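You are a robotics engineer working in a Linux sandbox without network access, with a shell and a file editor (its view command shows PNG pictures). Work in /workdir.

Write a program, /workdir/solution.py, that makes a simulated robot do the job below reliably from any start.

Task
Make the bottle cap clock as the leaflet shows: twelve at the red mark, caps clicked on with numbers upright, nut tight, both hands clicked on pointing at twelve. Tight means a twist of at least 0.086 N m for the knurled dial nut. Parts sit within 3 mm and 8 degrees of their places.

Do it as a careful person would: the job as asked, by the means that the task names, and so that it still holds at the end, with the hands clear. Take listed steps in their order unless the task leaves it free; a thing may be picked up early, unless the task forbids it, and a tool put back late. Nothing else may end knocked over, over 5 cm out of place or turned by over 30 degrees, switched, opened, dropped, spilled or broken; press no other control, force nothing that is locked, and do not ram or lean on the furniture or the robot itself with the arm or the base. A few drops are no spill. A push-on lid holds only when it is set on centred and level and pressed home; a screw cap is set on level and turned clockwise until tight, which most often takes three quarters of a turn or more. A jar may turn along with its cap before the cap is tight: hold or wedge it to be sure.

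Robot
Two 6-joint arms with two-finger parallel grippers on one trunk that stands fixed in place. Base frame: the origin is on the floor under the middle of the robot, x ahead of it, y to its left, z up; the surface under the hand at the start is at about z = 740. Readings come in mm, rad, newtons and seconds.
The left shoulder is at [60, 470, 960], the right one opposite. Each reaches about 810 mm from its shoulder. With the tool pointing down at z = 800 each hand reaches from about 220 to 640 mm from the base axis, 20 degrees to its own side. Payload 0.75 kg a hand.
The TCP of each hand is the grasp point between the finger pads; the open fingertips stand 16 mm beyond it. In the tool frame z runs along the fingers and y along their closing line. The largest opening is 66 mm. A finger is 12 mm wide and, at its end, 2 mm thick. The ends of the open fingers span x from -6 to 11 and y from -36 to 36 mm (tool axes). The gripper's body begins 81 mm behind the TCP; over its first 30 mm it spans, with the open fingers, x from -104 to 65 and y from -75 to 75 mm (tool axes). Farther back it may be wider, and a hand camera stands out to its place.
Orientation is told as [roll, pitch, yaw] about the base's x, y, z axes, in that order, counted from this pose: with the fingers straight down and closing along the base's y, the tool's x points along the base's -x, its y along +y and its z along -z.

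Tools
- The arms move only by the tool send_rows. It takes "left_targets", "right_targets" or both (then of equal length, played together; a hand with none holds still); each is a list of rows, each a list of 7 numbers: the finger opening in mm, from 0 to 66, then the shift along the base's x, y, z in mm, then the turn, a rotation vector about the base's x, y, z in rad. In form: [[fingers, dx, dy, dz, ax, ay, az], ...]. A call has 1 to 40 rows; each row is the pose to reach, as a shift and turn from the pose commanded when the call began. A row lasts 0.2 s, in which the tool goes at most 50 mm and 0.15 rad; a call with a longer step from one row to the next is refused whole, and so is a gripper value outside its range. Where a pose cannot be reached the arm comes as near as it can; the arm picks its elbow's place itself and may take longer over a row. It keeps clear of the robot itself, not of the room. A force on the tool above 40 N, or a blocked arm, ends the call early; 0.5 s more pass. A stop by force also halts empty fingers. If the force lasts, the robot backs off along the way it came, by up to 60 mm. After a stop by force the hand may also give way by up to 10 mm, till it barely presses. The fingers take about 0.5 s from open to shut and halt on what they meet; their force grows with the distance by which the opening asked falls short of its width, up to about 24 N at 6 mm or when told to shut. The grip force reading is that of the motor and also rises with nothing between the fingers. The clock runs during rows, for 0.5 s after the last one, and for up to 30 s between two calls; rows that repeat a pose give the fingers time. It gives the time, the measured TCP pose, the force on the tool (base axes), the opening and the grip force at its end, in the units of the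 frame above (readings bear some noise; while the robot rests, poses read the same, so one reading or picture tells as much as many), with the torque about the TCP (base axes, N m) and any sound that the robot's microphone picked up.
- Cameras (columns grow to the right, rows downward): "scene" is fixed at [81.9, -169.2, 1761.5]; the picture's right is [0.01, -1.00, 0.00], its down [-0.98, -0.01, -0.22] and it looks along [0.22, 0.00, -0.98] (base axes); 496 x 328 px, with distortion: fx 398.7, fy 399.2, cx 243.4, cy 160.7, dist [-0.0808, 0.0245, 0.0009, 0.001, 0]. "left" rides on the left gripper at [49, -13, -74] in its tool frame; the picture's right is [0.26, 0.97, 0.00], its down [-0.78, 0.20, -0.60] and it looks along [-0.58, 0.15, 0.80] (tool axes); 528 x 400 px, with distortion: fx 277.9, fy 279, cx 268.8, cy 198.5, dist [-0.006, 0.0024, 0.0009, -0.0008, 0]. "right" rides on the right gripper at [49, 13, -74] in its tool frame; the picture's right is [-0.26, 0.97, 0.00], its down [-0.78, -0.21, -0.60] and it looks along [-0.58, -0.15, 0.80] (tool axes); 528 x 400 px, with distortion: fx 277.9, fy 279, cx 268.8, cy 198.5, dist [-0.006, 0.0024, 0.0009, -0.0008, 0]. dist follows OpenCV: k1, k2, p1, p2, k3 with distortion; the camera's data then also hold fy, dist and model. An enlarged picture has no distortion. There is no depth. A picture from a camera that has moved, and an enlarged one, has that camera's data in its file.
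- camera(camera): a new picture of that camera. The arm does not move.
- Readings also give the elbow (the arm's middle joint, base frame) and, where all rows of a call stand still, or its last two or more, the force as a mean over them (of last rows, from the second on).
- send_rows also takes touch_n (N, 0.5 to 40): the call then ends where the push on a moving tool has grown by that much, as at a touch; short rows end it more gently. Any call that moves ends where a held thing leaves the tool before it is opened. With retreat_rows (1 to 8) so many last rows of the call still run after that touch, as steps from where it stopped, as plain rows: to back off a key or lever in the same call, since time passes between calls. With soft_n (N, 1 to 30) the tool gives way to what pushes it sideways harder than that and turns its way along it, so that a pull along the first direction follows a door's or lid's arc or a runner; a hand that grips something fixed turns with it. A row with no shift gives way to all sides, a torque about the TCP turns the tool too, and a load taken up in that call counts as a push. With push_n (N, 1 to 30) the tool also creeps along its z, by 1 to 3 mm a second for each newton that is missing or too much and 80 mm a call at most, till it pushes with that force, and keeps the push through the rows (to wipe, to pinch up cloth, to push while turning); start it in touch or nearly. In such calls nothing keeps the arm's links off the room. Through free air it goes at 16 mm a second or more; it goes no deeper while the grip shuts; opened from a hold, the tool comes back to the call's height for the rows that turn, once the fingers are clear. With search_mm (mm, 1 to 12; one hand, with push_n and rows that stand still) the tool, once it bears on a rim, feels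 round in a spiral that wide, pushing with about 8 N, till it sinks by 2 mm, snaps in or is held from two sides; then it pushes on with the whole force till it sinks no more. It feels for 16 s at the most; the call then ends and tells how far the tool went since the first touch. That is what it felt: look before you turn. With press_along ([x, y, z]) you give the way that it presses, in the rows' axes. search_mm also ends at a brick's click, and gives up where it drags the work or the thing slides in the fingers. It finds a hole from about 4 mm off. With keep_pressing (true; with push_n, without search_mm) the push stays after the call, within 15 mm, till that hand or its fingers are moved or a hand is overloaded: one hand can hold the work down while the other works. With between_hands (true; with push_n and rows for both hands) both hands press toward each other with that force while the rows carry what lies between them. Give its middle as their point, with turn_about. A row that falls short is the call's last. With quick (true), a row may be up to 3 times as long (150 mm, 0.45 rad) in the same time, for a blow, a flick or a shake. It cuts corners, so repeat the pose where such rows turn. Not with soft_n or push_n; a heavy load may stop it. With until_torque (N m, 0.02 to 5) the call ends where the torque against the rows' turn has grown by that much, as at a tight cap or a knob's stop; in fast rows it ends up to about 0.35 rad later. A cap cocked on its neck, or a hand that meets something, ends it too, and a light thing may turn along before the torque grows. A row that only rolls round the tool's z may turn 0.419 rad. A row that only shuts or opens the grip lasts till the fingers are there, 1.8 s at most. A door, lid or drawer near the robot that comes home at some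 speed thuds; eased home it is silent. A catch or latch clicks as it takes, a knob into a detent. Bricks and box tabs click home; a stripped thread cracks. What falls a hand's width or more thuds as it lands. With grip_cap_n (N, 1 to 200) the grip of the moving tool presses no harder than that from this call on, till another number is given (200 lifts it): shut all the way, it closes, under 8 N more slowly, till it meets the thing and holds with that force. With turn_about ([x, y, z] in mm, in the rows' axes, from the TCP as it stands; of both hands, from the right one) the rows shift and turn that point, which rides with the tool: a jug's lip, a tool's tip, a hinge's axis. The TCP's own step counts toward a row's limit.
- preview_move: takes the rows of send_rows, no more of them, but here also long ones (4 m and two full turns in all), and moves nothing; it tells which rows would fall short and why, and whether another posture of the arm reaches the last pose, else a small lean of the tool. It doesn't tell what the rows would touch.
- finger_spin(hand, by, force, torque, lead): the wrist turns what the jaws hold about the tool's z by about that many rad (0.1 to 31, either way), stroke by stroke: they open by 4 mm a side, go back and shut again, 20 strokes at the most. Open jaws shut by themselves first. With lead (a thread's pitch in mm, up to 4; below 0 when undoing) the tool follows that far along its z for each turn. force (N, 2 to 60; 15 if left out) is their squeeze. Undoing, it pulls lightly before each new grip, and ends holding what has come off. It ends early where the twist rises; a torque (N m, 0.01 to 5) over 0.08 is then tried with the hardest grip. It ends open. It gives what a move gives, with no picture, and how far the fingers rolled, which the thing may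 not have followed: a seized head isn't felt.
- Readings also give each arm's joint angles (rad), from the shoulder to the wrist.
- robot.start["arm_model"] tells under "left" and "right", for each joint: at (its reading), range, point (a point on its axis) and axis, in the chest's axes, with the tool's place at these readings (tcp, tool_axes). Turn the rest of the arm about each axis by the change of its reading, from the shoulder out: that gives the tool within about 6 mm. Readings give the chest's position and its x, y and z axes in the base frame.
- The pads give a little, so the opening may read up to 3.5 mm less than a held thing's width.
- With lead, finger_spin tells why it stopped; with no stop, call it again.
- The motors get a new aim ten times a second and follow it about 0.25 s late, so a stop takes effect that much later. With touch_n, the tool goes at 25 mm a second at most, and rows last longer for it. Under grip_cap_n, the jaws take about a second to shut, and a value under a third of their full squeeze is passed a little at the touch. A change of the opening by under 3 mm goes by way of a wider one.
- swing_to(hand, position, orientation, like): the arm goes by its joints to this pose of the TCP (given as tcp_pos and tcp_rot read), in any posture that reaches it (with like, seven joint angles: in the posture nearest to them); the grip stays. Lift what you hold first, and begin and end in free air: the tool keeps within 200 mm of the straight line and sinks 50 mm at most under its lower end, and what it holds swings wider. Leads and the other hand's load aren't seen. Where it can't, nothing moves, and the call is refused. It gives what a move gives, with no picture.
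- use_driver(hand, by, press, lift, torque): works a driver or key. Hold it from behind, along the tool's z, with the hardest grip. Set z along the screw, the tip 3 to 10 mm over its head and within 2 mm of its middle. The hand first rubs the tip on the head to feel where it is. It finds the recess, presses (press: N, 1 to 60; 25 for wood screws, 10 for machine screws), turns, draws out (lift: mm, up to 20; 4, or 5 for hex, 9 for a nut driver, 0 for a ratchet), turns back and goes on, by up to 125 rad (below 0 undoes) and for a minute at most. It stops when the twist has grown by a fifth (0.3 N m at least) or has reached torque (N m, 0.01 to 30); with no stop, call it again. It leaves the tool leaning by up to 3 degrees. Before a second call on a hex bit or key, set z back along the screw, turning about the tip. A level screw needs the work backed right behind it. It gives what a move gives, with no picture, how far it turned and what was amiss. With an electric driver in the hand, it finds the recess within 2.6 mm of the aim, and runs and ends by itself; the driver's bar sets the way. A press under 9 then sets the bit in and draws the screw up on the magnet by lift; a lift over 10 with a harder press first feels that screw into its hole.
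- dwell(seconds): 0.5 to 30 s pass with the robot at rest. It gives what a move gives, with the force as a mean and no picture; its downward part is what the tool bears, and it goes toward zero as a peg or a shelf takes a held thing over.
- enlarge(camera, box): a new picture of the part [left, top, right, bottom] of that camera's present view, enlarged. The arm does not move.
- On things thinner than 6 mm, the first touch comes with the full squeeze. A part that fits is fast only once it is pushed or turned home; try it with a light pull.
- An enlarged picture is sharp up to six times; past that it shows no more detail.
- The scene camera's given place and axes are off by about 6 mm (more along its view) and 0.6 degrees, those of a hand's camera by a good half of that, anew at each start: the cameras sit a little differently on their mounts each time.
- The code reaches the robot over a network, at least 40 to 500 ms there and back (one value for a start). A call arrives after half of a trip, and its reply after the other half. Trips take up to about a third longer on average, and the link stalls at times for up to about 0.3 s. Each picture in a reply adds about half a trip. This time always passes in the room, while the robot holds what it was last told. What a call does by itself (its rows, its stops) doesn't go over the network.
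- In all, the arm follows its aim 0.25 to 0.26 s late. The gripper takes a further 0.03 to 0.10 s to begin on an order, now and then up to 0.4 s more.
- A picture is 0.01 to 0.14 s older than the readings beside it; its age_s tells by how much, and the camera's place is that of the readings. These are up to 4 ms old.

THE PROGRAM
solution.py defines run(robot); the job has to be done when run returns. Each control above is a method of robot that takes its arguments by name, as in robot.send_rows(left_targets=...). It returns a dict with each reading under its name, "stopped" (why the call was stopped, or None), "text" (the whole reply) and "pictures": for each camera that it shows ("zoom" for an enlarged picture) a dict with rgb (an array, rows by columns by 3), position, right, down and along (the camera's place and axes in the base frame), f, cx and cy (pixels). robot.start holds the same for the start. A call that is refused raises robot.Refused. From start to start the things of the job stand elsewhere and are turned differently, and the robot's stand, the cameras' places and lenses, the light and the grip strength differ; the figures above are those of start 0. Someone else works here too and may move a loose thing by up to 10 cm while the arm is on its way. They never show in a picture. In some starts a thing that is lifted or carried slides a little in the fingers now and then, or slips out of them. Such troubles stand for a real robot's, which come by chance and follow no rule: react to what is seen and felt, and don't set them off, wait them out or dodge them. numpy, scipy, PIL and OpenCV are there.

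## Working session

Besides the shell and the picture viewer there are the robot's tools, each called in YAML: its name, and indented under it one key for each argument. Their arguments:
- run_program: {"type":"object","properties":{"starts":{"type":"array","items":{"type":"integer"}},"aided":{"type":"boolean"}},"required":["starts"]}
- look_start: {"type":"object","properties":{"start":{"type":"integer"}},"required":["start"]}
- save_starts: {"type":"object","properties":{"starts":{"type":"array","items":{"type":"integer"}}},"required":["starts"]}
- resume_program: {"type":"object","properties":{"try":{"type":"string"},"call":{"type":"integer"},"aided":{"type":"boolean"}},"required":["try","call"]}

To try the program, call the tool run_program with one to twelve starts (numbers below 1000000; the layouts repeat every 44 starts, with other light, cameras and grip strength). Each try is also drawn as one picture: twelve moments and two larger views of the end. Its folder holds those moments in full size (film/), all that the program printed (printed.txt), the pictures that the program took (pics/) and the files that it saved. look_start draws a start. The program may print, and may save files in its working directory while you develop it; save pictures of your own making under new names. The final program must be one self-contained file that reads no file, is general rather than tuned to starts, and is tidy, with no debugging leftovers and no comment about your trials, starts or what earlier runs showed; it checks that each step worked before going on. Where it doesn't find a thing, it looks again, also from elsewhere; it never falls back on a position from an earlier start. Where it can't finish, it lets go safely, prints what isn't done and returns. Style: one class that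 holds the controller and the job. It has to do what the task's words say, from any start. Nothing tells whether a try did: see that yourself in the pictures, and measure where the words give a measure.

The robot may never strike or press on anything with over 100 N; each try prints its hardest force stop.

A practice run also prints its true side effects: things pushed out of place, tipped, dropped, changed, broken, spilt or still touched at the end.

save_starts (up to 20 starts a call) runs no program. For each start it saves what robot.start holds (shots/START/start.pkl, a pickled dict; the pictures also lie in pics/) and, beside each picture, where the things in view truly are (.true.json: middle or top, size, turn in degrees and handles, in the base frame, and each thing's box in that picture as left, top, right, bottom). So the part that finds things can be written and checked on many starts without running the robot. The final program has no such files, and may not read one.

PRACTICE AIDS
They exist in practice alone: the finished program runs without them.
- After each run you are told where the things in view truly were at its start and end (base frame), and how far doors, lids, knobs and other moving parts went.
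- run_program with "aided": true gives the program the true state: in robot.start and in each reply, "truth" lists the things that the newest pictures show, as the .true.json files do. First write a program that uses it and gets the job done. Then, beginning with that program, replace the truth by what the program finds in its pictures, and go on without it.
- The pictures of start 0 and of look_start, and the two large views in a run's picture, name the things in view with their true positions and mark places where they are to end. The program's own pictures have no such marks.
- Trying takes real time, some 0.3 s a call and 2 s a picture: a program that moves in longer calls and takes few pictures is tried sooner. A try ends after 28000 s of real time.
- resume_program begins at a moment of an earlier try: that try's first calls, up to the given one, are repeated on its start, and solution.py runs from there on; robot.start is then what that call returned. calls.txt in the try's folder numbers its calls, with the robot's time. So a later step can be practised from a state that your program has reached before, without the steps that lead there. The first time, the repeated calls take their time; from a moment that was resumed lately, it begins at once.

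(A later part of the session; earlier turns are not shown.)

```bash
cd /workdir && wc -l src/*.py && cat src/10_geom.py src/20_vision.py
```

```text
  154 src/10_geom.py
  307 src/20_vision.py
  206 src/30_parts.py
   58 src/40_fingers.py
  349 src/50_ctl.py
  583 src/60_job.py
  182 src/70_steps.py
 1839 total
"""Assembles the bottle cap clock with two soft arms, guided by the hand cameras.

Lengths are in mm and angles in rad. A pose is a 4x4 matrix. The x axis of the
dial points at twelve, that of a cap to the top of its number and that of a
clock hand to its point; a part's origin is the middle of its top face.
"""
from contextlib import suppress
from itertools import product
from types import SimpleNamespace

import cv2
import numpy as np
from scipy import ndimage
from scipy.spatial.transform import Rotation

cv2.setNumThreads(1)

UP = np.array([0.0, 0.0, 1.0])
TOOL_DOWN = np.diag([-1.0, 1.0, -1.0])


# ---------------------------------------------------------------- geometry

def turn(vector):
    return cv2.Rodrigues(np.array(vector, float))[0]


def turn_vector(rotation):
    return Rotation.from_matrix(rotation).as_rotvec()


def about_z(angle):
    c, s = np.cos(angle), np.sin(angle)
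    return np.array([[c, -s, 0], [s, c, 0], [0, 0, 1]])


def about_y(angle):
    c, s = np.cos(angle), np.sin(angle)
    return np.array([[c, 0, s], [0, 1, 0], [-s, 0, c]])


def pose(position=(0, 0, 0), rotation=np.eye(3)):
    matrix = np.eye(4)
    matrix[:3, :3], matrix[:3, 3] = rotation, position
    return matrix


def nudge(six):
    """The pose made of a shift and a rotation vector."""
    return pose(six[:3], turn(six[3:6]))


def invert(matrix):
    return pose(-matrix[:3, :3].T @ matrix[:3, 3], matrix[:3, :3].T)


def apply(matrix, points):
    return np.asarray(points, float) @ matrix[:3, :3].T + matrix[:3, 3]


def raised(matrix, height):
    return pose(UP * height) @ matrix


def yaw_of(matrix):
    return np.arctan2(matrix[1, 0] - matrix[0, 1], matrix[0, 0] + matrix[1, 1])


def lean_of(matrix):
    return np.arccos(np.clip(matrix[2, 2], -1, 1))


def wrap(angle):
    return (angle + np.pi) % (2 * np.pi) - np.pi


def size(vector):
    return float(np.linalg.norm(vector))


def tool_pose(place, heading, lean, point):
    """The tool pose that has its `point` at `place`, the fingers leaning toward `heading`."""
    rotation = about_z(heading) @ about_y(-lean) @ TOOL_DOWN
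    return pose(np.asarray(place, float) - rotation @ point, rotation)


def slopes(function, x, step):
    """A function's value and its derivatives by forward differences."""
    value = function(x)
    steps = np.eye(len(x)) * step
    return value, np.stack([(function(x + s) - value) / s.sum() for s in steps], 1)


# -------------------------------------------------------------- kinematics

TURNING_JOINTS = [0, 1, 3, 4, 5, 6]


def make_arm(name, model, chest):
    """Link lengths and joint senses of one arm, from the robot's own model."""
    at, points, axes, limits = (np.array(model[key])[TURNING_JOINTS]
                                for key in ("at", "point", "axis", "range"))
    upper, fore, hand = points[2] - points[1], points[4] - points[2], model["tcp"] - points[4]
    signs = np.sign([axes[0, 2], 1, 1, axes[3] @ fore, 1, axes[5] @ hand])
    return SimpleNamespace(
        name=name, side=np.sign(points[1, 1]), shoulder=points[1] + chest, signs=signs,
        upper=size(upper), fore=size(fore), hand=size(hand),
        crook=np.arctan2(upper @ np.cross(axes[1], UP), upper[2]) - at[1],
        limits=np.sort(limits * signs[:, None], axis=1))


def forward(arm, q):
    """The tool's pose, and each joint's axis and a point on it."""
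    base = about_z(q[0])
    fore = base @ about_y(q[1] + q[2])
    rolled = fore @ about_z(q[3])
    tool = rolled @ about_y(q[4]) @ about_z(q[5])
    elbow = arm.shoulder + base @ about_y(q[1] + arm.crook)[:, 2] * arm.upper
    wrist = elbow + fore[:, 2] * arm.fore
    axes = np.array([UP, base[:, 1], base[:, 1], fore[:, 2], rolled[:, 1], tool[:, 2]])
    pivots = np.array([arm.shoulder, arm.shoulder, elbow, wrist, wrist, wrist])
    return pose(wrist + tool[:, 2] * arm.hand, tool), axes, pivots


def backward(arm, tool):
    """The joint angles for a tool pose with the elbow up, or None if it is too far."""
    wrist = tool[:3, 3] - tool[:3, 2] * arm.hand - arm.shoulder
    bend = (wrist @ wrist - arm.upper ** 2 - arm.fore ** 2) / (2 * arm.upper * arm.fore)
    if abs(bend) >= 1:
        return None
    bend = np.arccos(bend)
    base = np.arctan2(wrist[1], wrist[0])
    upper = (np.arctan2(size(wrist[:2]), wrist[2])
             - np.arctan2(arm.fore * np.sin(bend), arm.upper + arm.fore * np.cos(bend)))
    w = (about_z(base) @ about_y(upper + bend)).T @ tool[:3, :3]
    return np.array([base, upper - arm.crook, bend + arm.crook, np.arctan2(w[1, 2], w[0, 2]),
                     np.arccos(np.clip(w[2, 2], -1, 1)), np.arctan2(w[2, 1], -w[2, 0])])


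def jacobian(arm, q, point=(0, 0, 0)):
    """How a point of the tool shifts and the tool turns with each joint."""
    tool, axes, pivots = forward(arm, q)
    return np.vstack([np.cross(axes, apply(tool, point) - pivots).T, axes.T])


def weight_on_joints(arm, q):
    """The share of the arm's own weight that each joint bears, on an arbitrary scale."""
    tool, axes, pivots = forward(arm, q)
    ends = np.array([pivots[1], pivots[2], pivots[4], tool[:3, 3]])
    levers = (ends[1:, None] + ends[:-1, None]) / 2 - pivots
    moments = axes[:, 0] * levers[..., 1] - axes[:, 1] * levers[..., 0]
    return (moments * (np.arange(6) < np.array([[2], [4], [6]]))).sum(0) / 500


# ---------------------------------------------------------------- pictures

COLOURS = {"light": (1 / 3, 1 / 3, 1 / 3), "dark": (-1 / 3, -1 / 3, -1 / 3), "white": (0, 0, 1),
           "wood": (1, 0, -1), "red": (1, -1, 0), "teal": (-1, 1, 0), "yellow": (0, 1, -1),
           "blue": (-1, 0, 1), "not red": (-1, 1, 0)}


def make_view(picture):
    axes = np.array([picture["right"], picture["down"], picture["along"]]).T
    rgb = cv2.GaussianBlur(picture["rgb"].astype(np.float32), (0, 0), 0.7)
    return SimpleNamespace(
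        rgb=rgb, logs=np.log(rgb + 10), shape=np.array(rgb.shape[1::-1]), dist=picture.get("dist"),
        focal=np.array([picture["f"], picture.get("fy", picture["f"])]),
        centre=np.array([picture["cx"], picture["cy"]]), hidden=np.zeros(rgb.shape[:2], np.float32),
        pose=pose(picture["position"], Rotation.from_matrix(axes).as_matrix()))


def channel(view, colour):
    """How much of a colour each pixel has; shadows leave the hues nearly unchanged."""
    return view.logs @ np.array(COLOURS[colour], np.float32)


def project(view, points):
    """Pixels of points given in the camera's frame."""
    flat = points[..., :2] / np.maximum(points[..., 2:], 1)
    if view.dist is not None:
        k, x, y = view.dist, flat[..., 0], flat[..., 1]
        r = np.minimum(x * x + y * y, 2)
        grow = 1 + k[0] * r + k[1] * r * r
        flat = np.stack([x * grow + 2 * k[2] * x * y + k[3] * (r + 2 * x * x),
                         y * grow + 2 * k[3] * x * y + k[2] * (r + 2 * y * y)], -1)
    return flat * view.focal + view.centre


def sample(image, pixels):
    return ndimage.map_coordinates(image, [pixels[..., 1], pixels[..., 0]], order=1, mode="nearest")


def is_seen(view, points, pixels):
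    """Which points lie inside the picture and are not hidden by the fingers."""
    inside = ((pixels > 3) & (pixels < view.shape - 4)).all(-1) & (points[..., 2] > 20)
    return inside & (sample(view.hidden, pixels) < 0.5)


def hide(view, points):
    """Marks what lies behind a convex thing, given by points in the camera's frame, as hidden."""
    cv2.fillConvexPoly(view.hidden, cv2.convexHull(np.round(project(view, points)).astype(np.int32)), 1)


def plan_view(view, image, frame, reach, step):
    """An image as it lies on the x-y plane of a frame given in the camera's frame.

    Returns it with x along the rows, the mask of what the picture covers and the grid's ticks.
    """
    ticks = np.arange(-round(reach / step), round(reach / step) + 1) * step
    x, y = np.meshgrid(ticks, ticks, indexing="ij")
    points = apply(frame, np.stack([x, y, 0 * x], -1))
    pixels = project(view, points).astype(np.float32)
    flat = cv2.remap(image, pixels[..., 0], pixels[..., 1], cv2.INTER_LINEAR,
                     borderMode=cv2.BORDER_REPLICATE)
    return flat, is_seen(view, points, pixels), ticks


# An outline is a list of edges (points, outward normals, colour on the inner side). The colour
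# "line" stands for a thin dark stroke, "crease" for a step in brightness that may go either way.

def circle(radius, z, count, middle=(0, 0)):
    angles = np.arange(count) * 2 * np.pi / count
    normals = np.stack([np.cos(angles), np.sin(angles), 0 * angles], 1)
    return normals * radius + [middle[0], middle[1], z], normals


def prism(eye, points, normals, low, high):
    """The silhouette of an upright prism: its foot on the near side, its top on the far one."""
    near = ((eye - points) * normals).sum(1) > 0
    return np.c_[points[:, :2], np.where(near, low, high)], normals


def cylinder(eye, radius, low, high, count, middle=(0, 0)):
    return prism(eye, *circle(radius, 0, count, middle), low, high)


def only(wanted, points, normals):
    return points[wanted], normals[wanted]


def joined(pieces):
    return [np.vstack(column) for column in zip(*pieces)]


def polygon(corners, z, spacing):
    """Edge points of a counter-clockwise polygon."""
    corners = np.array(corners, float)
    points, normals = [], []
    for a, b in zip(corners, np.roll(corners, -1, 0)):
        count = max(1, round(size(b - a) / spacing))
        for share in (np.arange(count) + 0.5) / count:
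            points.append([*(a + (b - a) * share), z])
            normals.append([b[1] - a[1], a[0] - b[0], 0] / np.float64(size(b - a)))
    return np.array(points), np.array(normals)


def find_edges(view, frame, edge, reach):
    """Seeks each point of an edge across its line, up to `reach` pixels from where it is expected.

    Returns the pixels found, the normals in the picture, which points are in view and which
    were found.
    """
    points, normals, colour = edge[:3]
    tangents = edge[3] if len(edge) > 3 else np.cross(normals, UP)
    pixels = project(view, apply(frame, points))
    along = project(view, apply(frame, points + 0.1 * tangents)) - pixels
    along /= np.linalg.norm(along, axis=1, keepdims=True) + 1e-9
    across = along[:, ::-1] * [1, -1]
    outward = project(view, apply(frame, points + 0.1 * normals)) - pixels
    across *= np.sign((outward * across).sum(1, keepdims=True))
    offsets = np.arange(-reach - 3, reach + 3.01, 0.5)
    grid = (pixels[:, None, None] + offsets[:, None, None] * across[:, None, None]
            + np.array([[-1], [0], [1]]) * along[:, None, None])
    profile = np.stack([sample(view.rgb[..., k], grid).mean(2) for k in range(3)], -1)
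    order, gain = (2, 8) if colour == "line" else (1, -2)
    change = (ndimage.gaussian_filter1d(profile, 1.6, axis=1, order=order)
              / (ndimage.gaussian_filter1d(profile, 10, axis=1, mode="nearest") + 10))
    response = gain * change[:, 5:-5] @ COLOURS.get(colour, COLOURS["light"])
    if colour == "crease":
        response = np.abs(response)
    offsets, rows = offsets[5:-5], np.arange(len(points))
    peaks = np.zeros_like(response)
    peaks[:, 1:-1] = response[:, 1:-1] * ((response[:, 1:-1] >= response[:, 2:])
                                          & (response[:, 1:-1] >= response[:, :-2]))
    best = np.clip((peaks * np.exp(-(offsets / reach) ** 2)).argmax(1), 1, len(offsets) - 2)
    before, peak, after = (response[rows, best + k] for k in (-1, 0, 1))
    shift = np.clip((before - after) / np.minimum(before - 2 * peak + after, -1e-9), -1, 1) / 4
    seen = is_seen(view, apply(frame, points), pixels)
    found = seen & (peaks[rows, best] > 0.025)
    return pixels + (offsets[best] + shift)[:, None] * across, across, seen, found


def fit_outline(view, frame, outline, spread, reaches, pivot=(0, 0, 0), close=0.8):
    """Moves a thing's frame (in the camera's frame) until its outline lies on the picture.

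    `outline` is a function of the camera's place in the thing's frame. `spread` tells how far
    the thing may shift and turn about `pivot`, in its own axes. The result holds the frame, the
    share and number of points within `close` pixels of an edge, and the covariance left.
    """
    spread, x = np.asarray(spread, float), np.zeros(6)

    def moved(six):
        return frame @ pose(pivot) @ nudge(six * spread) @ pose(-np.asarray(pivot, float))

    for reach in reaches:
        edges = outline(invert(moved(x))[:3, 3])
        parts = [(edge[0], *find_edges(view, moved(x), edge, reach)) for edge in edges]
        points, pixels, across, seen, found = (np.concatenate(column) for column in zip(*parts))
        points, pixels, across = points[found], pixels[found], across[found]

        def misfit(six):
            return ((project(view, apply(moved(six), points)) - pixels) * across).sum(1)

        scale = max(0.4 * reach, close)
        for _ in range(3):
            errors, slope = slopes(misfit, x, 1e-4)
            weights = 1 / (1 + (errors / scale) ** 2) ** 2 / scale ** 2
            normal = slope.T @ (slope * weights[:, None]) + np.eye(6)
            x = x - np.linalg.solve(normal, slope.T @ (weights * errors) + x)
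    hits = np.zeros(len(seen), bool)
    hits[found] = np.abs(misfit(x)) < close
    groups = np.split(np.arange(len(seen)), np.cumsum([len(edge[0]) for edge in edges])[:-1])
    return SimpleNamespace(
        frame=moved(x), hits=int(hits.sum()), share=hits.sum() / max(seen.sum(), 1),
        counts=[(int(hits[g].sum()), int(seen[g].sum())) for g in groups],
        covariance=np.linalg.inv(normal) * np.outer(spread, spread))


def match_outline(view, frame, outline, reach, step, yaws, count, least=0.15):
    """The frames on a frame's x-y plane at which an outline best meets the picture, best first."""
    eye = invert(frame)[:3, 3]
    half = int(np.linalg.norm(np.vstack([edge[0] for edge in outline(eye)]), axis=1).max() / step) + 8
    rises, scores = {}, []
    for yaw in yaws:
        score = total = 0
        for points, normals, colour in outline(eye @ about_z(yaw)):
            if colour not in COLOURS:
                continue
            if colour not in rises:
                flat, covered, ticks = plan_view(view, channel(view, colour), frame, reach + half * step, step)
                rise = np.array(np.gradient(cv2.GaussianBlur(flat, (0, 0), 1.2)))
                rises[colour] = rise / (np.hypot(*rise) + 0.06) * covered
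            points, normals = points @ about_z(yaw).T, normals @ about_z(yaw).T
            flat = points + (eye - points) * points[:, 2:] / (points[:, 2:] - eye[2])
            cells = tuple(np.clip(np.round(flat[:, :2] / step).astype(int) + half, 0, 2 * half).T)
            for axis in (0, 1):
                stencil = np.zeros((2 * half + 1,) * 2, np.float32)
                np.add.at(stencil, cells, -normals[:, axis])
                score = score + cv2.matchTemplate(rises[colour][axis], stencil, cv2.TM_CCORR)
            total += len(points)
        scores.append(score / total)
    best, ticks = np.max(scores, 0), ticks[half:-half]
    peaks = np.argwhere((best == ndimage.maximum_filter(best, 15)) & (best > least))
    return [frame @ pose([ticks[i], ticks[j], 0], about_z(yaws[np.argmax([s[i, j] for s in scores])]))
            for i, j in peaks[np.argsort(-best[tuple(peaks.T)])[:count]]]


# ---------------------------------------------------------------- the dial

DIAL_RADIUS, PEG_RING, PEG_RADIUS, PEG_HEIGHT = 120.0, 95.0, 12.5, 2.7
RED_MARK = [(74.6, 0), (49.8, 13), (49.8, -13)]
ORNAMENTS = (("red", (-44, 0), 8), ("teal", (-40, 20), 5), ("teal", (-40, -20), 5), ("red", (57, 0), 6))


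def peg_place(hour):
    return about_z(-hour * np.pi / 6)[:, 0] * PEG_RING


def rim_edge():
    return (*circle(DIAL_RADIUS, 0, 150), "white")


def peg_edge(eye, hours):
    pegs = [cylinder(eye, PEG_RADIUS, 0, PEG_HEIGHT, 20, peg_place(hour)) for hour in hours]
    return (*joined(pegs), "wood")


def tick_edges():
    """The minute ticks, the sides of the hour ticks where they are longer, and the ends of these."""
    def strokes(minutes, radii):
        turns = np.array([about_z(-minute * np.pi / 30) for minute in minutes for _ in radii])
        return turns[:, :, 0] * np.tile(radii, len(minutes))[:, None], turns[:, :, 1]

    middles, across = strokes(range(5, 60, 5), (64.3, 66.3))
    sides = joined([(middles + 0.68 * side * across, side * across) for side in (-1, 1)])
    outward = circle(1, 0, 12)[1][1:]
    ends = joined([(63 * outward, -outward), (73 * outward, outward)])
    return [(*strokes([minute for minute in range(60) if minute % 5], (69.5, 71.5)), "line"),
            (*sides, "dark"), (*ends, "dark")]


def dial_outline(bare_hours, fine=True):
    """The dial's outline with the pegs that have no cap yet."""
    fixed = [rim_edge(), (*polygon(RED_MARK, 0, 4), "red")] + (tick_edges() if fine else [])
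    return lambda eye: fixed + ([peg_edge(eye, bare_hours)] if bare_hours else [])


def dial_middles(view, level):
    """Where the white disc may lie on a level frame, by letting its rim vote: pairs of votes and a frame."""
    step = 2.0
    white = cv2.GaussianBlur(channel(view, "white"), (0, 0), 1.0)
    flat, covered, ticks = plan_view(view, white, level, 330, step)
    rise = np.stack(np.gradient(cv2.GaussianBlur(flat, (0, 0), 1.0)), -1)
    steep = np.linalg.norm(rise, axis=-1)
    cells = np.argwhere(covered & (steep > 0.04))
    strength = np.minimum(steep[tuple(cells.T)], 0.12)
    towards = rise[tuple(cells.T)] / steep[tuple(cells.T)][:, None]
    sectors = (np.arctan2(towards[:, 1], towards[:, 0]) / np.pi * 12 + 12).astype(int) % 24
    votes = np.zeros((24, *flat.shape), np.float32)
    targets = np.round(cells + towards * DIAL_RADIUS / step).astype(int)
    inside = ((targets >= 0) & (targets < len(ticks))).all(1)
    np.add.at(votes, (sectors[inside], *targets[inside].T), strength[inside])
    score = sum(np.sqrt(np.maximum(cv2.GaussianBlur(layer, (0, 0), 3.5), 0)) for layer in votes)
    peaks = np.argwhere(score == ndimage.maximum_filter(score, 15))
    return [(score[tuple(peak)], level @ pose([*ticks[peak], 0])) for peak in peaks]


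def ornament_scores(view, frame, angles):
    """How well the flowers and the red mark lie on their colours, for several turns about the dial's axis."""
    scores, turns = np.zeros(len(angles)), np.array([about_z(angle).T for angle in angles])
    for colour, middle, radius in ORNAMENTS:
        image = channel(view, colour)
        face = np.median(sample(image, project(view, apply(frame, circle(25, 0, 30)[0]))))
        points = apply(frame, np.vstack([circle(r, 0, 8, middle)[0] for r in (radius / 2, radius)]) @ turns)
        pixels = project(view, points)
        scores += (np.clip(sample(image, pixels) - face - 0.15, 0, 0.4) * is_seen(view, points, pixels)).mean(1) * radius
    return scores


def dial_yaws(view, frame):
    """The likeliest turns of a dial about its axis."""
    angles = np.arange(180) * np.pi / 90
    scores = ornament_scores(view, frame, angles)
    peaks = np.flatnonzero(scores == ndimage.maximum_filter(scores, 15, mode="wrap"))
    return angles[peaks[np.argsort(-scores[peaks])[:3]]]


def seek_dial(view, levels, bare_hours):
    """Finds the dial anywhere near one of some frames at about the height of its face. None if not there."""
    middles = sorted((middle for level in levels for middle in dial_middles(view, level)), key=lambda entry: -entry[0])
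    free = np.array([10, 10, 10, 0.06, 0.06, 0.1])
    for _, middle in middles[:4]:
        disc = fit_outline(view, middle, lambda eye: [rim_edge()], free * [1, 1, 1, 1, 1, 1e-5], (20, 12, 8, 4)).frame
        for yaw in dial_yaws(view, disc):
            frame = disc @ pose(rotation=about_z(yaw))
            frame = fit_outline(view, frame, dial_outline(bare_hours, False), free, (12, 8, 6, 4)).frame
            fits = [fit_outline(view, frame @ pose(rotation=about_z(more)), dial_outline(bare_hours), free, (3, 2, 2))
                    for more in (0, 0.05, -0.05, 0.1, -0.1)]
            fit = max(fits, key=lambda fit: fit.hits)
            twelve, *others = ornament_scores(view, fit.frame, np.arange(12) * np.pi / 6)
            if is_dial(fit, 60) and (fit.counts[1][0] >= 10 or twelve > max(4, 1.4 * max(others))):
                return fit
    return None


def is_dial(fit, least):
    """Whether a fit of the dial's outline is borne out. The minute ticks alone would fit it turned, too."""
    hour_hits, hour_seen = fit.counts[3]
    return fit.hits >= least and fit.share > 0.5 and hour_hits >= 0.4 * hour_seen - 1.5
```

```bash
cd /workdir && cat src/30_parts.py src/40_fingers.py
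```

```text
# --------------------------------------------------------------- the parts

# The printed digits 0 to 9 as polygons in twentieths of a mm; holes follow after a slash.
DIGITS = (
    "-112,-3 -109,-24 -103,-38 -95,-50 -78,-64 -46,-77 -16,-81 20,-82 62,-78 87,-70 103,-62 116,-50 124,-38 "
    "130,-20 132,2 129,23 122,40 111,55 95,66 75,74 48,80 -8,81 -49,75 -71,67 -88,56 -100,44 -106,31 "
    "-111,16 / -73,-6 -71,12 -63,22 -47,29 -18,33 29,34 68,29 87,19 93,2 90,-14 82,-24 63,-31 34,-34 "
    "-15,-34 -48,-29 -63,-23 -69,-15",
    "-108,-87 -74,-86 -74,-33 127,-33 126,12 88,70 51,70 86,14 -74,14 -74,72 -108,72",
    "-107,85 -107,-77 -68,-77 -68,24 -67,30 -58,25 -44,13 4,-45 24,-61 41,-70 61,-74 86,-71 105,-61 120,-43 "
    "129,-13 128,27 116,56 96,73 76,81 63,83 60,38 77,32 87,24 92,12 93,-2 89,-14 82,-22 72,-26 58,-27 "
    "46,-23 29,-11 -19,44 -49,71 -74,85",
    "-108,-9 -104,-34 -95,-53 -83,-67 -64,-78 -36,-82 -13,-75 5,-58 15,-30 26,-54 39,-67 55,-74 77,-75 "
    "102,-68 120,-49 131,-21 132,15 125,43 111,64 90,78 67,84 64,38 83,31 90,22 94,9 93,-10 84,-23 69,-28 "
    "57,-27 47,-24 39,-17 34,-5 32,27 -5,28 -6,-6 -13,-23 -27,-32 -40,-33 -54,-30 -63,-23 -69,-14 -71,8 "
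    "-64,26 -54,35 -37,41 -41,89 -75,77 -95,56 -107,27",
    "-106,-66 -57,-66 -56,-97 -22,-97 -23,-66 128,-65 128,-14 -22,84 -57,85 -57,-21 -105,-21 / -22,46 "
    "81,-21 -22,-21",
    "-99,-43 -81,-66 -58,-80 -34,-85 -11,-84 6,-80 19,-74 33,-63 43,-49 49,-32 52,-1 39,31 92,27 96,25 "
    "96,-71 129,-71 129,69 0,76 0,34 14,13 14,-11 7,-24 -3,-32 -16,-37 -35,-37 -55,-31 -64,-22 -69,-11 "
    "-71,4 -67,21 -58,31 -42,38 -46,84 -64,78 -78,71 -90,59 -99,44 -105,26 -107,-9",
    "-109,-9 -104,-35 -95,-52 -86,-63 -73,-72 -54,-80 -24,-83 -1,-79 16,-71 31,-59 41,-41 45,-20 44,1 38,18 "
    "22,36 46,34 69,29 82,21 90,11 94,0 92,-15 86,-25 72,-33 78,-77 106,-64 122,-48 129,-27 131,1 128,20 "
    "120,38 107,53 93,63 75,72 45,80 -7,82 -48,76 -71,66 -86,55 -96,44 -104,28 -108,11 / -73,-9 -73,5 "
    "-66,18 -52,28 -36,32 -19,33 -4,28 6,17 11,4 10,-11 4,-23 -6,-31 -21,-35 -41,-35 -58,-30 -68,-21",
    "-107,48 -107,9 -106,0 -66,-3 -20,-16 27,-38 89,-77 127,-76 126,83 92,83 87,80 88,-24 86,-32 29,6 "
    "-20,32 -64,45 -94,49",
    "-108,-13 -102,-39 -93,-58 -80,-71 -60,-81 -31,-83 -7,-75 8,-61 18,-37 29,-58 43,-70 63,-77 85,-76 "
    "106,-67 117,-55 125,-41 132,-12 131,21 126,40 117,56 105,68 90,76 69,79 49,75 30,61 18,39 8,61 -6,75 "
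    "-26,83 -54,83 -79,73 -96,54 -107,25 / 36,-13 33,-3 35,14 42,24 51,29 63,32 81,31 92,25 99,16 101,3 "
    "99,-13 92,-23 83,-28 69,-30 53,-29 42,-23 / -75,-14 -77,4 -74,16 -69,26 -58,34 -41,37 -21,35 -8,29 "
    "0,17 3,4 1,-15 -7,-27 -16,-33 -30,-36 -54,-34 -67,-27",
    "-108,-1 -104,-22 -96,-39 -83,-54 -69,-63 -50,-72 -23,-79 29,-81 71,-75 94,-66 109,-56 121,-42 129,-25 "
    "133,8 125,42 111,63 96,73 80,80 52,83 25,79 6,71 -9,59 -18,44 -23,23 -22,3 -15,-18 0,-35 -23,-34 "
    "-45,-28 -59,-20 -68,-8 -70,3 -69,18 -62,28 -47,36 -53,79 -79,69 -97,51 -106,29 / 11,-2 12,12 17,23 "
    "30,32 47,36 65,35 81,30 91,21 97,7 94,-11 85,-22 73,-28 54,-32 37,-31 23,-24 15,-14",
)
UNDERLINE = [(-8.28, -3.76), (-7.07, -3.76), (-7.07, 3.76), (-8.28, 3.76)]
CAP_COLOURS = ("red", "teal", "yellow")
TEETH = 21
FLIP = pose([0, 0, -6], turn([np.pi, 0, 0]))     # from a cap's top to its open side, and back
TILTS = [pose(rotation=turn(0.4 * about_z(k * np.pi / 4)[:, 0])) for k in range(8)]


def number_edge(hour):
    """The edge of the number that is printed on a cap."""
    text = str(hour)
    scale, shifts = (1, [(0, 0)]) if len(text) == 1 else (0.845, [(0.2, 4.04), (0.2, -4.02)])
    shapes = [UNDERLINE] if hour in (6, 9) else []
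    for digit, shift in zip(text, shifts):
        for shape in DIGITS[int(digit)].split("/"):
            shapes.append(np.array([corner.split(",") for corner in shape.split()], float) * scale / 20 + shift)
    return (*joined(polygon(shape, 0, 0.8) for shape in shapes), "dark" if hour % 3 == 2 else "light")


def cap_outline(hour):
    """A cap's number, the shoulder on its far side and the teeth on its near side; from below, all its teeth."""
    phases = (np.arange(TEETH)[:, None] + [-0.25, -0.125, 0.125, 0.25]).ravel() * 2 * np.pi
    outward = np.array([about_z(phase / TEETH - np.pi / 2)[:, 0] for phase in phases])
    radii = 15.2 + 0.92 * np.cos(phases)[:, None]
    teeth = outward * radii - 6 * UP
    flanks = outward + np.cross(UP, outward) * 0.92 * TEETH * np.sin(phases)[:, None] / radii
    flanks /= np.linalg.norm(flanks, axis=1, keepdims=True)
    shoulder, number, colour = circle(13.38, -0.7, 60), number_edge(hour), CAP_COLOURS[hour % 3]

    def outline(eye):
        if eye[2] < 0:
            return [(*only(outward @ eye < -0.35 * eye[2], teeth, flanks), colour)]
        return [number, (*only(shoulder[1] @ eye < -0.4 * eye[2], *shoulder), colour),
                (*only(outward @ eye > -0.1 * eye[2], teeth, flanks), colour)]

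    return outline


def washer_outline(eye):
    points, normals = circle(4.3, 0, 24)
    return [(*cylinder(eye, 8, -1.5, 0, 48), "yellow"), (*prism(eye, points, -normals, -1.5, 0), "yellow")]


def nut_outline(eye):
    return [(*cylinder(eye, 9.9, -5.6, -0.4, 60), "yellow"), (*circle(4.9, 0, 30), "crease")]


def hand_outline(colour, hole, tail, waist, point):
    """A clock hand: a round hub with a hole, and a blade given by three corners of one side."""
    side = [(-20, tail), (-7, 4), (7, 4), waist, (point, 0.5)]
    points, normals = polygon([(x, -y) for x, y in side] + side[::-1], 0, 1.5)
    blade = only(np.abs(points[:, 0]) > 10, points, normals)
    points, normals = circle(8, 0, 48)
    hub = only(np.abs(points[:, 1]) > 5.5, points, normals)
    return lambda eye: [(*prism(eye, *blade, -5.5, -2), colour), (*prism(eye, *hub, -5.5, 0), colour),
                        (*circle(hole, 0, 20), "crease")]


def new_part(name, kind, radius, height, depth, seat, heights, colour=None, outline=None, hour=None):
    """`depth` is how far down the fingertips take it and `seat` its place in the dial's frame.

    `heights` over the seat tell where it first meets its peg or the shaft, where it is surely on,
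    and how far it is lowered before it is pressed or let go. `pose` is where it lies, if known,
    `stand` where it waited at first, and `lost_at` where it was when it went missing.
    """
    return SimpleNamespace(name=name, kind=kind, radius=radius, height=height, depth=depth, seat=pose(seat),
                           heights=heights, colour=colour, outline=outline, hour=hour,
                           pose=None, stand=None, lost_at=None, presses=0, clicked=False, done=False)


def make_parts():
    """The parts in the leaflet's order."""
    caps = [new_part(f"cap {hour}", "cap", 15.7, 6, 7.4, peg_place(hour) + 5.7 * UP, (3, 5, 2.8),
                     CAP_COLOURS[hour % 3], cap_outline(hour), hour) for hour in [12, *range(1, 12)]]
    return caps + [
        new_part("washer", "washer", 8, 1.5, 4, 1.5 * UP, (21.5, 8, 5), "yellow", washer_outline),
        new_part("nut", "nut", 10, 6, 5.6, 7.5 * UP, (20, 11, 7), "yellow", nut_outline),
        new_part("hour hand", "hand", 8, 5.5, 4.8, 15 * UP, (12, 4.5, 2), "dark",
                 hand_outline("dark", 2.8, 5.2, (32, 7.3), 51.8)),
        new_part("minute hand", "hand", 8, 5.5, 4.8, 21 * UP, (6, 4.5, 2), "blue",
                 hand_outline("blue", 1.9, 5.4, (46, 5.7), 73.8))]


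def is_round(part):
    return part.kind in ("washer", "nut")


def is_overturned(where):
    return where[2, 2] < 0


def upper_side(where):
    """The frame of the side that is up, in the frame of a part with this pose."""
    return FLIP if is_overturned(where) else np.eye(4)


def is_near_seat(part, error):
    """Whether a part with this pose relative to its seat needs no more than to be pressed or screwed home."""
    slack, askew = (4.5, 0.135) if part.clicked or part.kind == "nut" else (3, 0.08)
    return (error is not None and size(error[:2, 3]) < slack and error[2, 3] < (3 if part.kind == "washer" else 11)
            and lean_of(error) < 0.2 and (is_round(part) or abs(yaw_of(error)) < askew))


def is_fast(part, error):
    """Whether a part other than the nut, with this pose relative to its seat, is home."""
    return is_near_seat(part, error) and (part.clicked or part.kind == "washer")


def hull_of(part):
    """Points that enclose a part, in its own frame."""
    rims = [circle(part.radius, z, 12)[0] for z in (0, -part.height)]
    return np.vstack(rims + ([part.outline(100 * UP)[0][0][::3]] if part.kind == "hand" else []))


def cylinders_of(part, where, radius):
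    """Upright cylinders (x, y, radius, top) that stand for a part with a pose."""
    top = where @ upper_side(where)
    middles = apply(top, [(along, 0, 0) for along in (range(-16, 70, 8) if part.kind == "hand" else [0])])
    return [(x, y, radius, z + radius * np.sin(lean_of(top))) for x, y, z in middles]


def is_blank(view, frame):
    """Whether nothing is printed on the middle of a cap."""
    flat = plan_view(view, channel(view, "light"), frame, 6, 0.25)[0]
    return np.percentile(np.abs(flat - cv2.GaussianBlur(flat, (0, 0), 4)), 90) < 0.08


def fit_part(view, part, frame, spread):
    """Fits a part's outline from a frame that may be off by a shift, a rise and a tilt. None if it fails."""
    scale = view.focal[0] / frame[2, 3]
    shift, rise, tilt = spread
    reaches = [max(2.0, round(scale * width)) for width in (1.6, 1.2, 0.8, 0.4, 0.25, 0.2)]
    close = max(0.7, scale * (0.3 if part.kind == "nut" else 0.25 if part.hour else 0.2))
    fit = fit_outline(view, frame, part.outline, [shift, shift, rise, tilt, tilt, 1e-6 if is_round(part) else 0.05],
                      reaches, close=close)
    eye = invert(fit.frame)[:3, 3]
    whole = [len(edge[0]) for edge in part.outline(eye)]
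    hits, seen = fit.counts[0]
    if not part.hour:
        has_hole = part.kind != "nut" or fit.counts[-1][0] > 0.3 * fit.counts[-1][1]
        good = hits > 0.65 * seen and fit.hits > 0.4 * min(sum(whole), 120) and has_hole
    elif eye[2] < 0:
        good = hits > 0.65 * seen and seen > 0.35 * whole[0] and is_blank(view, fit.frame)
    else:
        good = hits > 0.85 * seen and seen > 0.8 * whole[0]
    return fit if good and fit.share > 0.55 else None


def spot_part(view, part, frame, reach, count, least=0.15):
    """Frames within `reach` of a frame's origin at which something has a part's colour and size."""
    if part.kind == "hand":
        return match_outline(view, frame, part.outline, reach, 2.0, np.arange(90) * np.pi / 45, count, least)
    disc = [(*circle(part.radius - 0.5, -part.height / 2, 40), part.colour)]
    return match_outline(view, frame, lambda eye: disc, reach, 1.2, [0], count, least)


def best_of(fits):
    return max(filter(None, fits), key=lambda fit: fit.share, default=None)


def seek_part(view, part, frame, reach, turned, spread):
    """Finds a part within `reach` of a frame and turned by no more than so much. None if not there."""
    step = 0.035 if part.kind == "hand" else 0.1
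    if invert(frame)[2, 3] < 0:
        step, turned = 0.05, np.pi / TEETH
    yaws = [0] if is_round(part) else np.arange(-round(turned / step), round(turned / step) + 1) * step
    starts = match_outline(view, frame, part.outline, reach, 1.0 if part.kind == "hand" else 0.5, yaws, 2)
    return best_of(fit_part(view, part, start, spread) for start in starts)


# ------------------------------------------------------------- the fingers

TIP_Z = 13.05                    # the fingertips' end, in the tool's frame
TIP_NEAR, TIP_FAR = 8.9, -1.0    # its corners toward the camera and away from it
TOUCH_Z = 14.5                   # where their pads end
TIP = np.array([(TIP_NEAR + TIP_FAR) / 2, 0, TIP_Z])


def finger_edge(opening):
    """The fingertips' silhouette as the hand's own camera sees it, in the tool's frame."""
    points, normals, tangents = [], [], []
    for side in (-1, 1):
        y = side * (opening / 2 - 0.17)
        near, far = np.array([TIP_NEAR, y, TIP_Z]), np.array([TIP_FAR, y, TIP_Z])
        back = near + [0, side * 1.43, 0]
        for start, run, normal in ((near, far - near, [0, -side, 0]),
                                   (far, np.array([-5.2, side * 1.46, -14]), [0, -side, 0]),
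                                   (back, np.array([1.6, side * 10.4, -14]), [1, 0, 1])):
            for share in np.linspace(0.1, 0.9, 10):
                points.append(start + run * share)
                normals.append(normal)
                tangents.append(run / size(run))
    return np.array(points), np.array(normals, float), "dark", np.array(tangents)


def hide_fingers(view, mount, opening):
    """Marks the part of a hand camera's picture that its own gripper covers."""
    for side in (-1, 1):
        corners = [(x, side * (opening / 2 + y), TIP_Z - back)
                   for back, xs, ys in ((-0.7, (-1.8, 9.7), (-0.8, 2.2)), (55, (-20, 17), (2, 43)),
                                        (80, (-60, -20), (4, 100)))
                   for x in xs for y in ys]
        hide(view, apply(invert(mount), corners))


def gripper_points(opening, mount):
    """Points all over the fingers, and round the camera and the gripper's body, in the tool's frame."""
    fingers = [(x, side * (opening / 2 + y), TOUCH_Z - back)
               for side in (-1, 1) for back in (0, 4, 8, 13, 19, 27, 36, 48)
               for x in np.linspace(TIP_FAR - 0.37 * back, TIP_NEAR + 0.12 * back, 4)
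               for y in np.linspace(0, 2 + 0.74 * back, 3)]
    across = np.linspace(-25, 25, 9)
    camera = apply(mount, [(x, y, z) for x in across for y in across if 25 in (abs(x), abs(y)) for z in (3, -25)])
    body = [(x, y, -81) for x in (-104, 65) for y in np.linspace(-75, 75, 21)]
    return np.vstack([fingers, camera, body])


def grip_for(depth, heading, lean):
    """The tool's pose in a part's frame, with the fingertips' lowest corner so deep under its top."""
    touch = np.array([TIP[0] + 3.5 * np.clip(lean / 0.3, -1, 1), 0, TOUCH_Z])
    return tool_pose(-UP * (depth - 1.5 * abs(np.sin(lean))), heading, lean, touch)


def drawn_back(where, grip, distance):
    """The tool's pose for a grip on a part with a pose, drawn back along the part's axis."""
    return where @ raised(grip, -distance * np.sign(grip[2, 2]))
```

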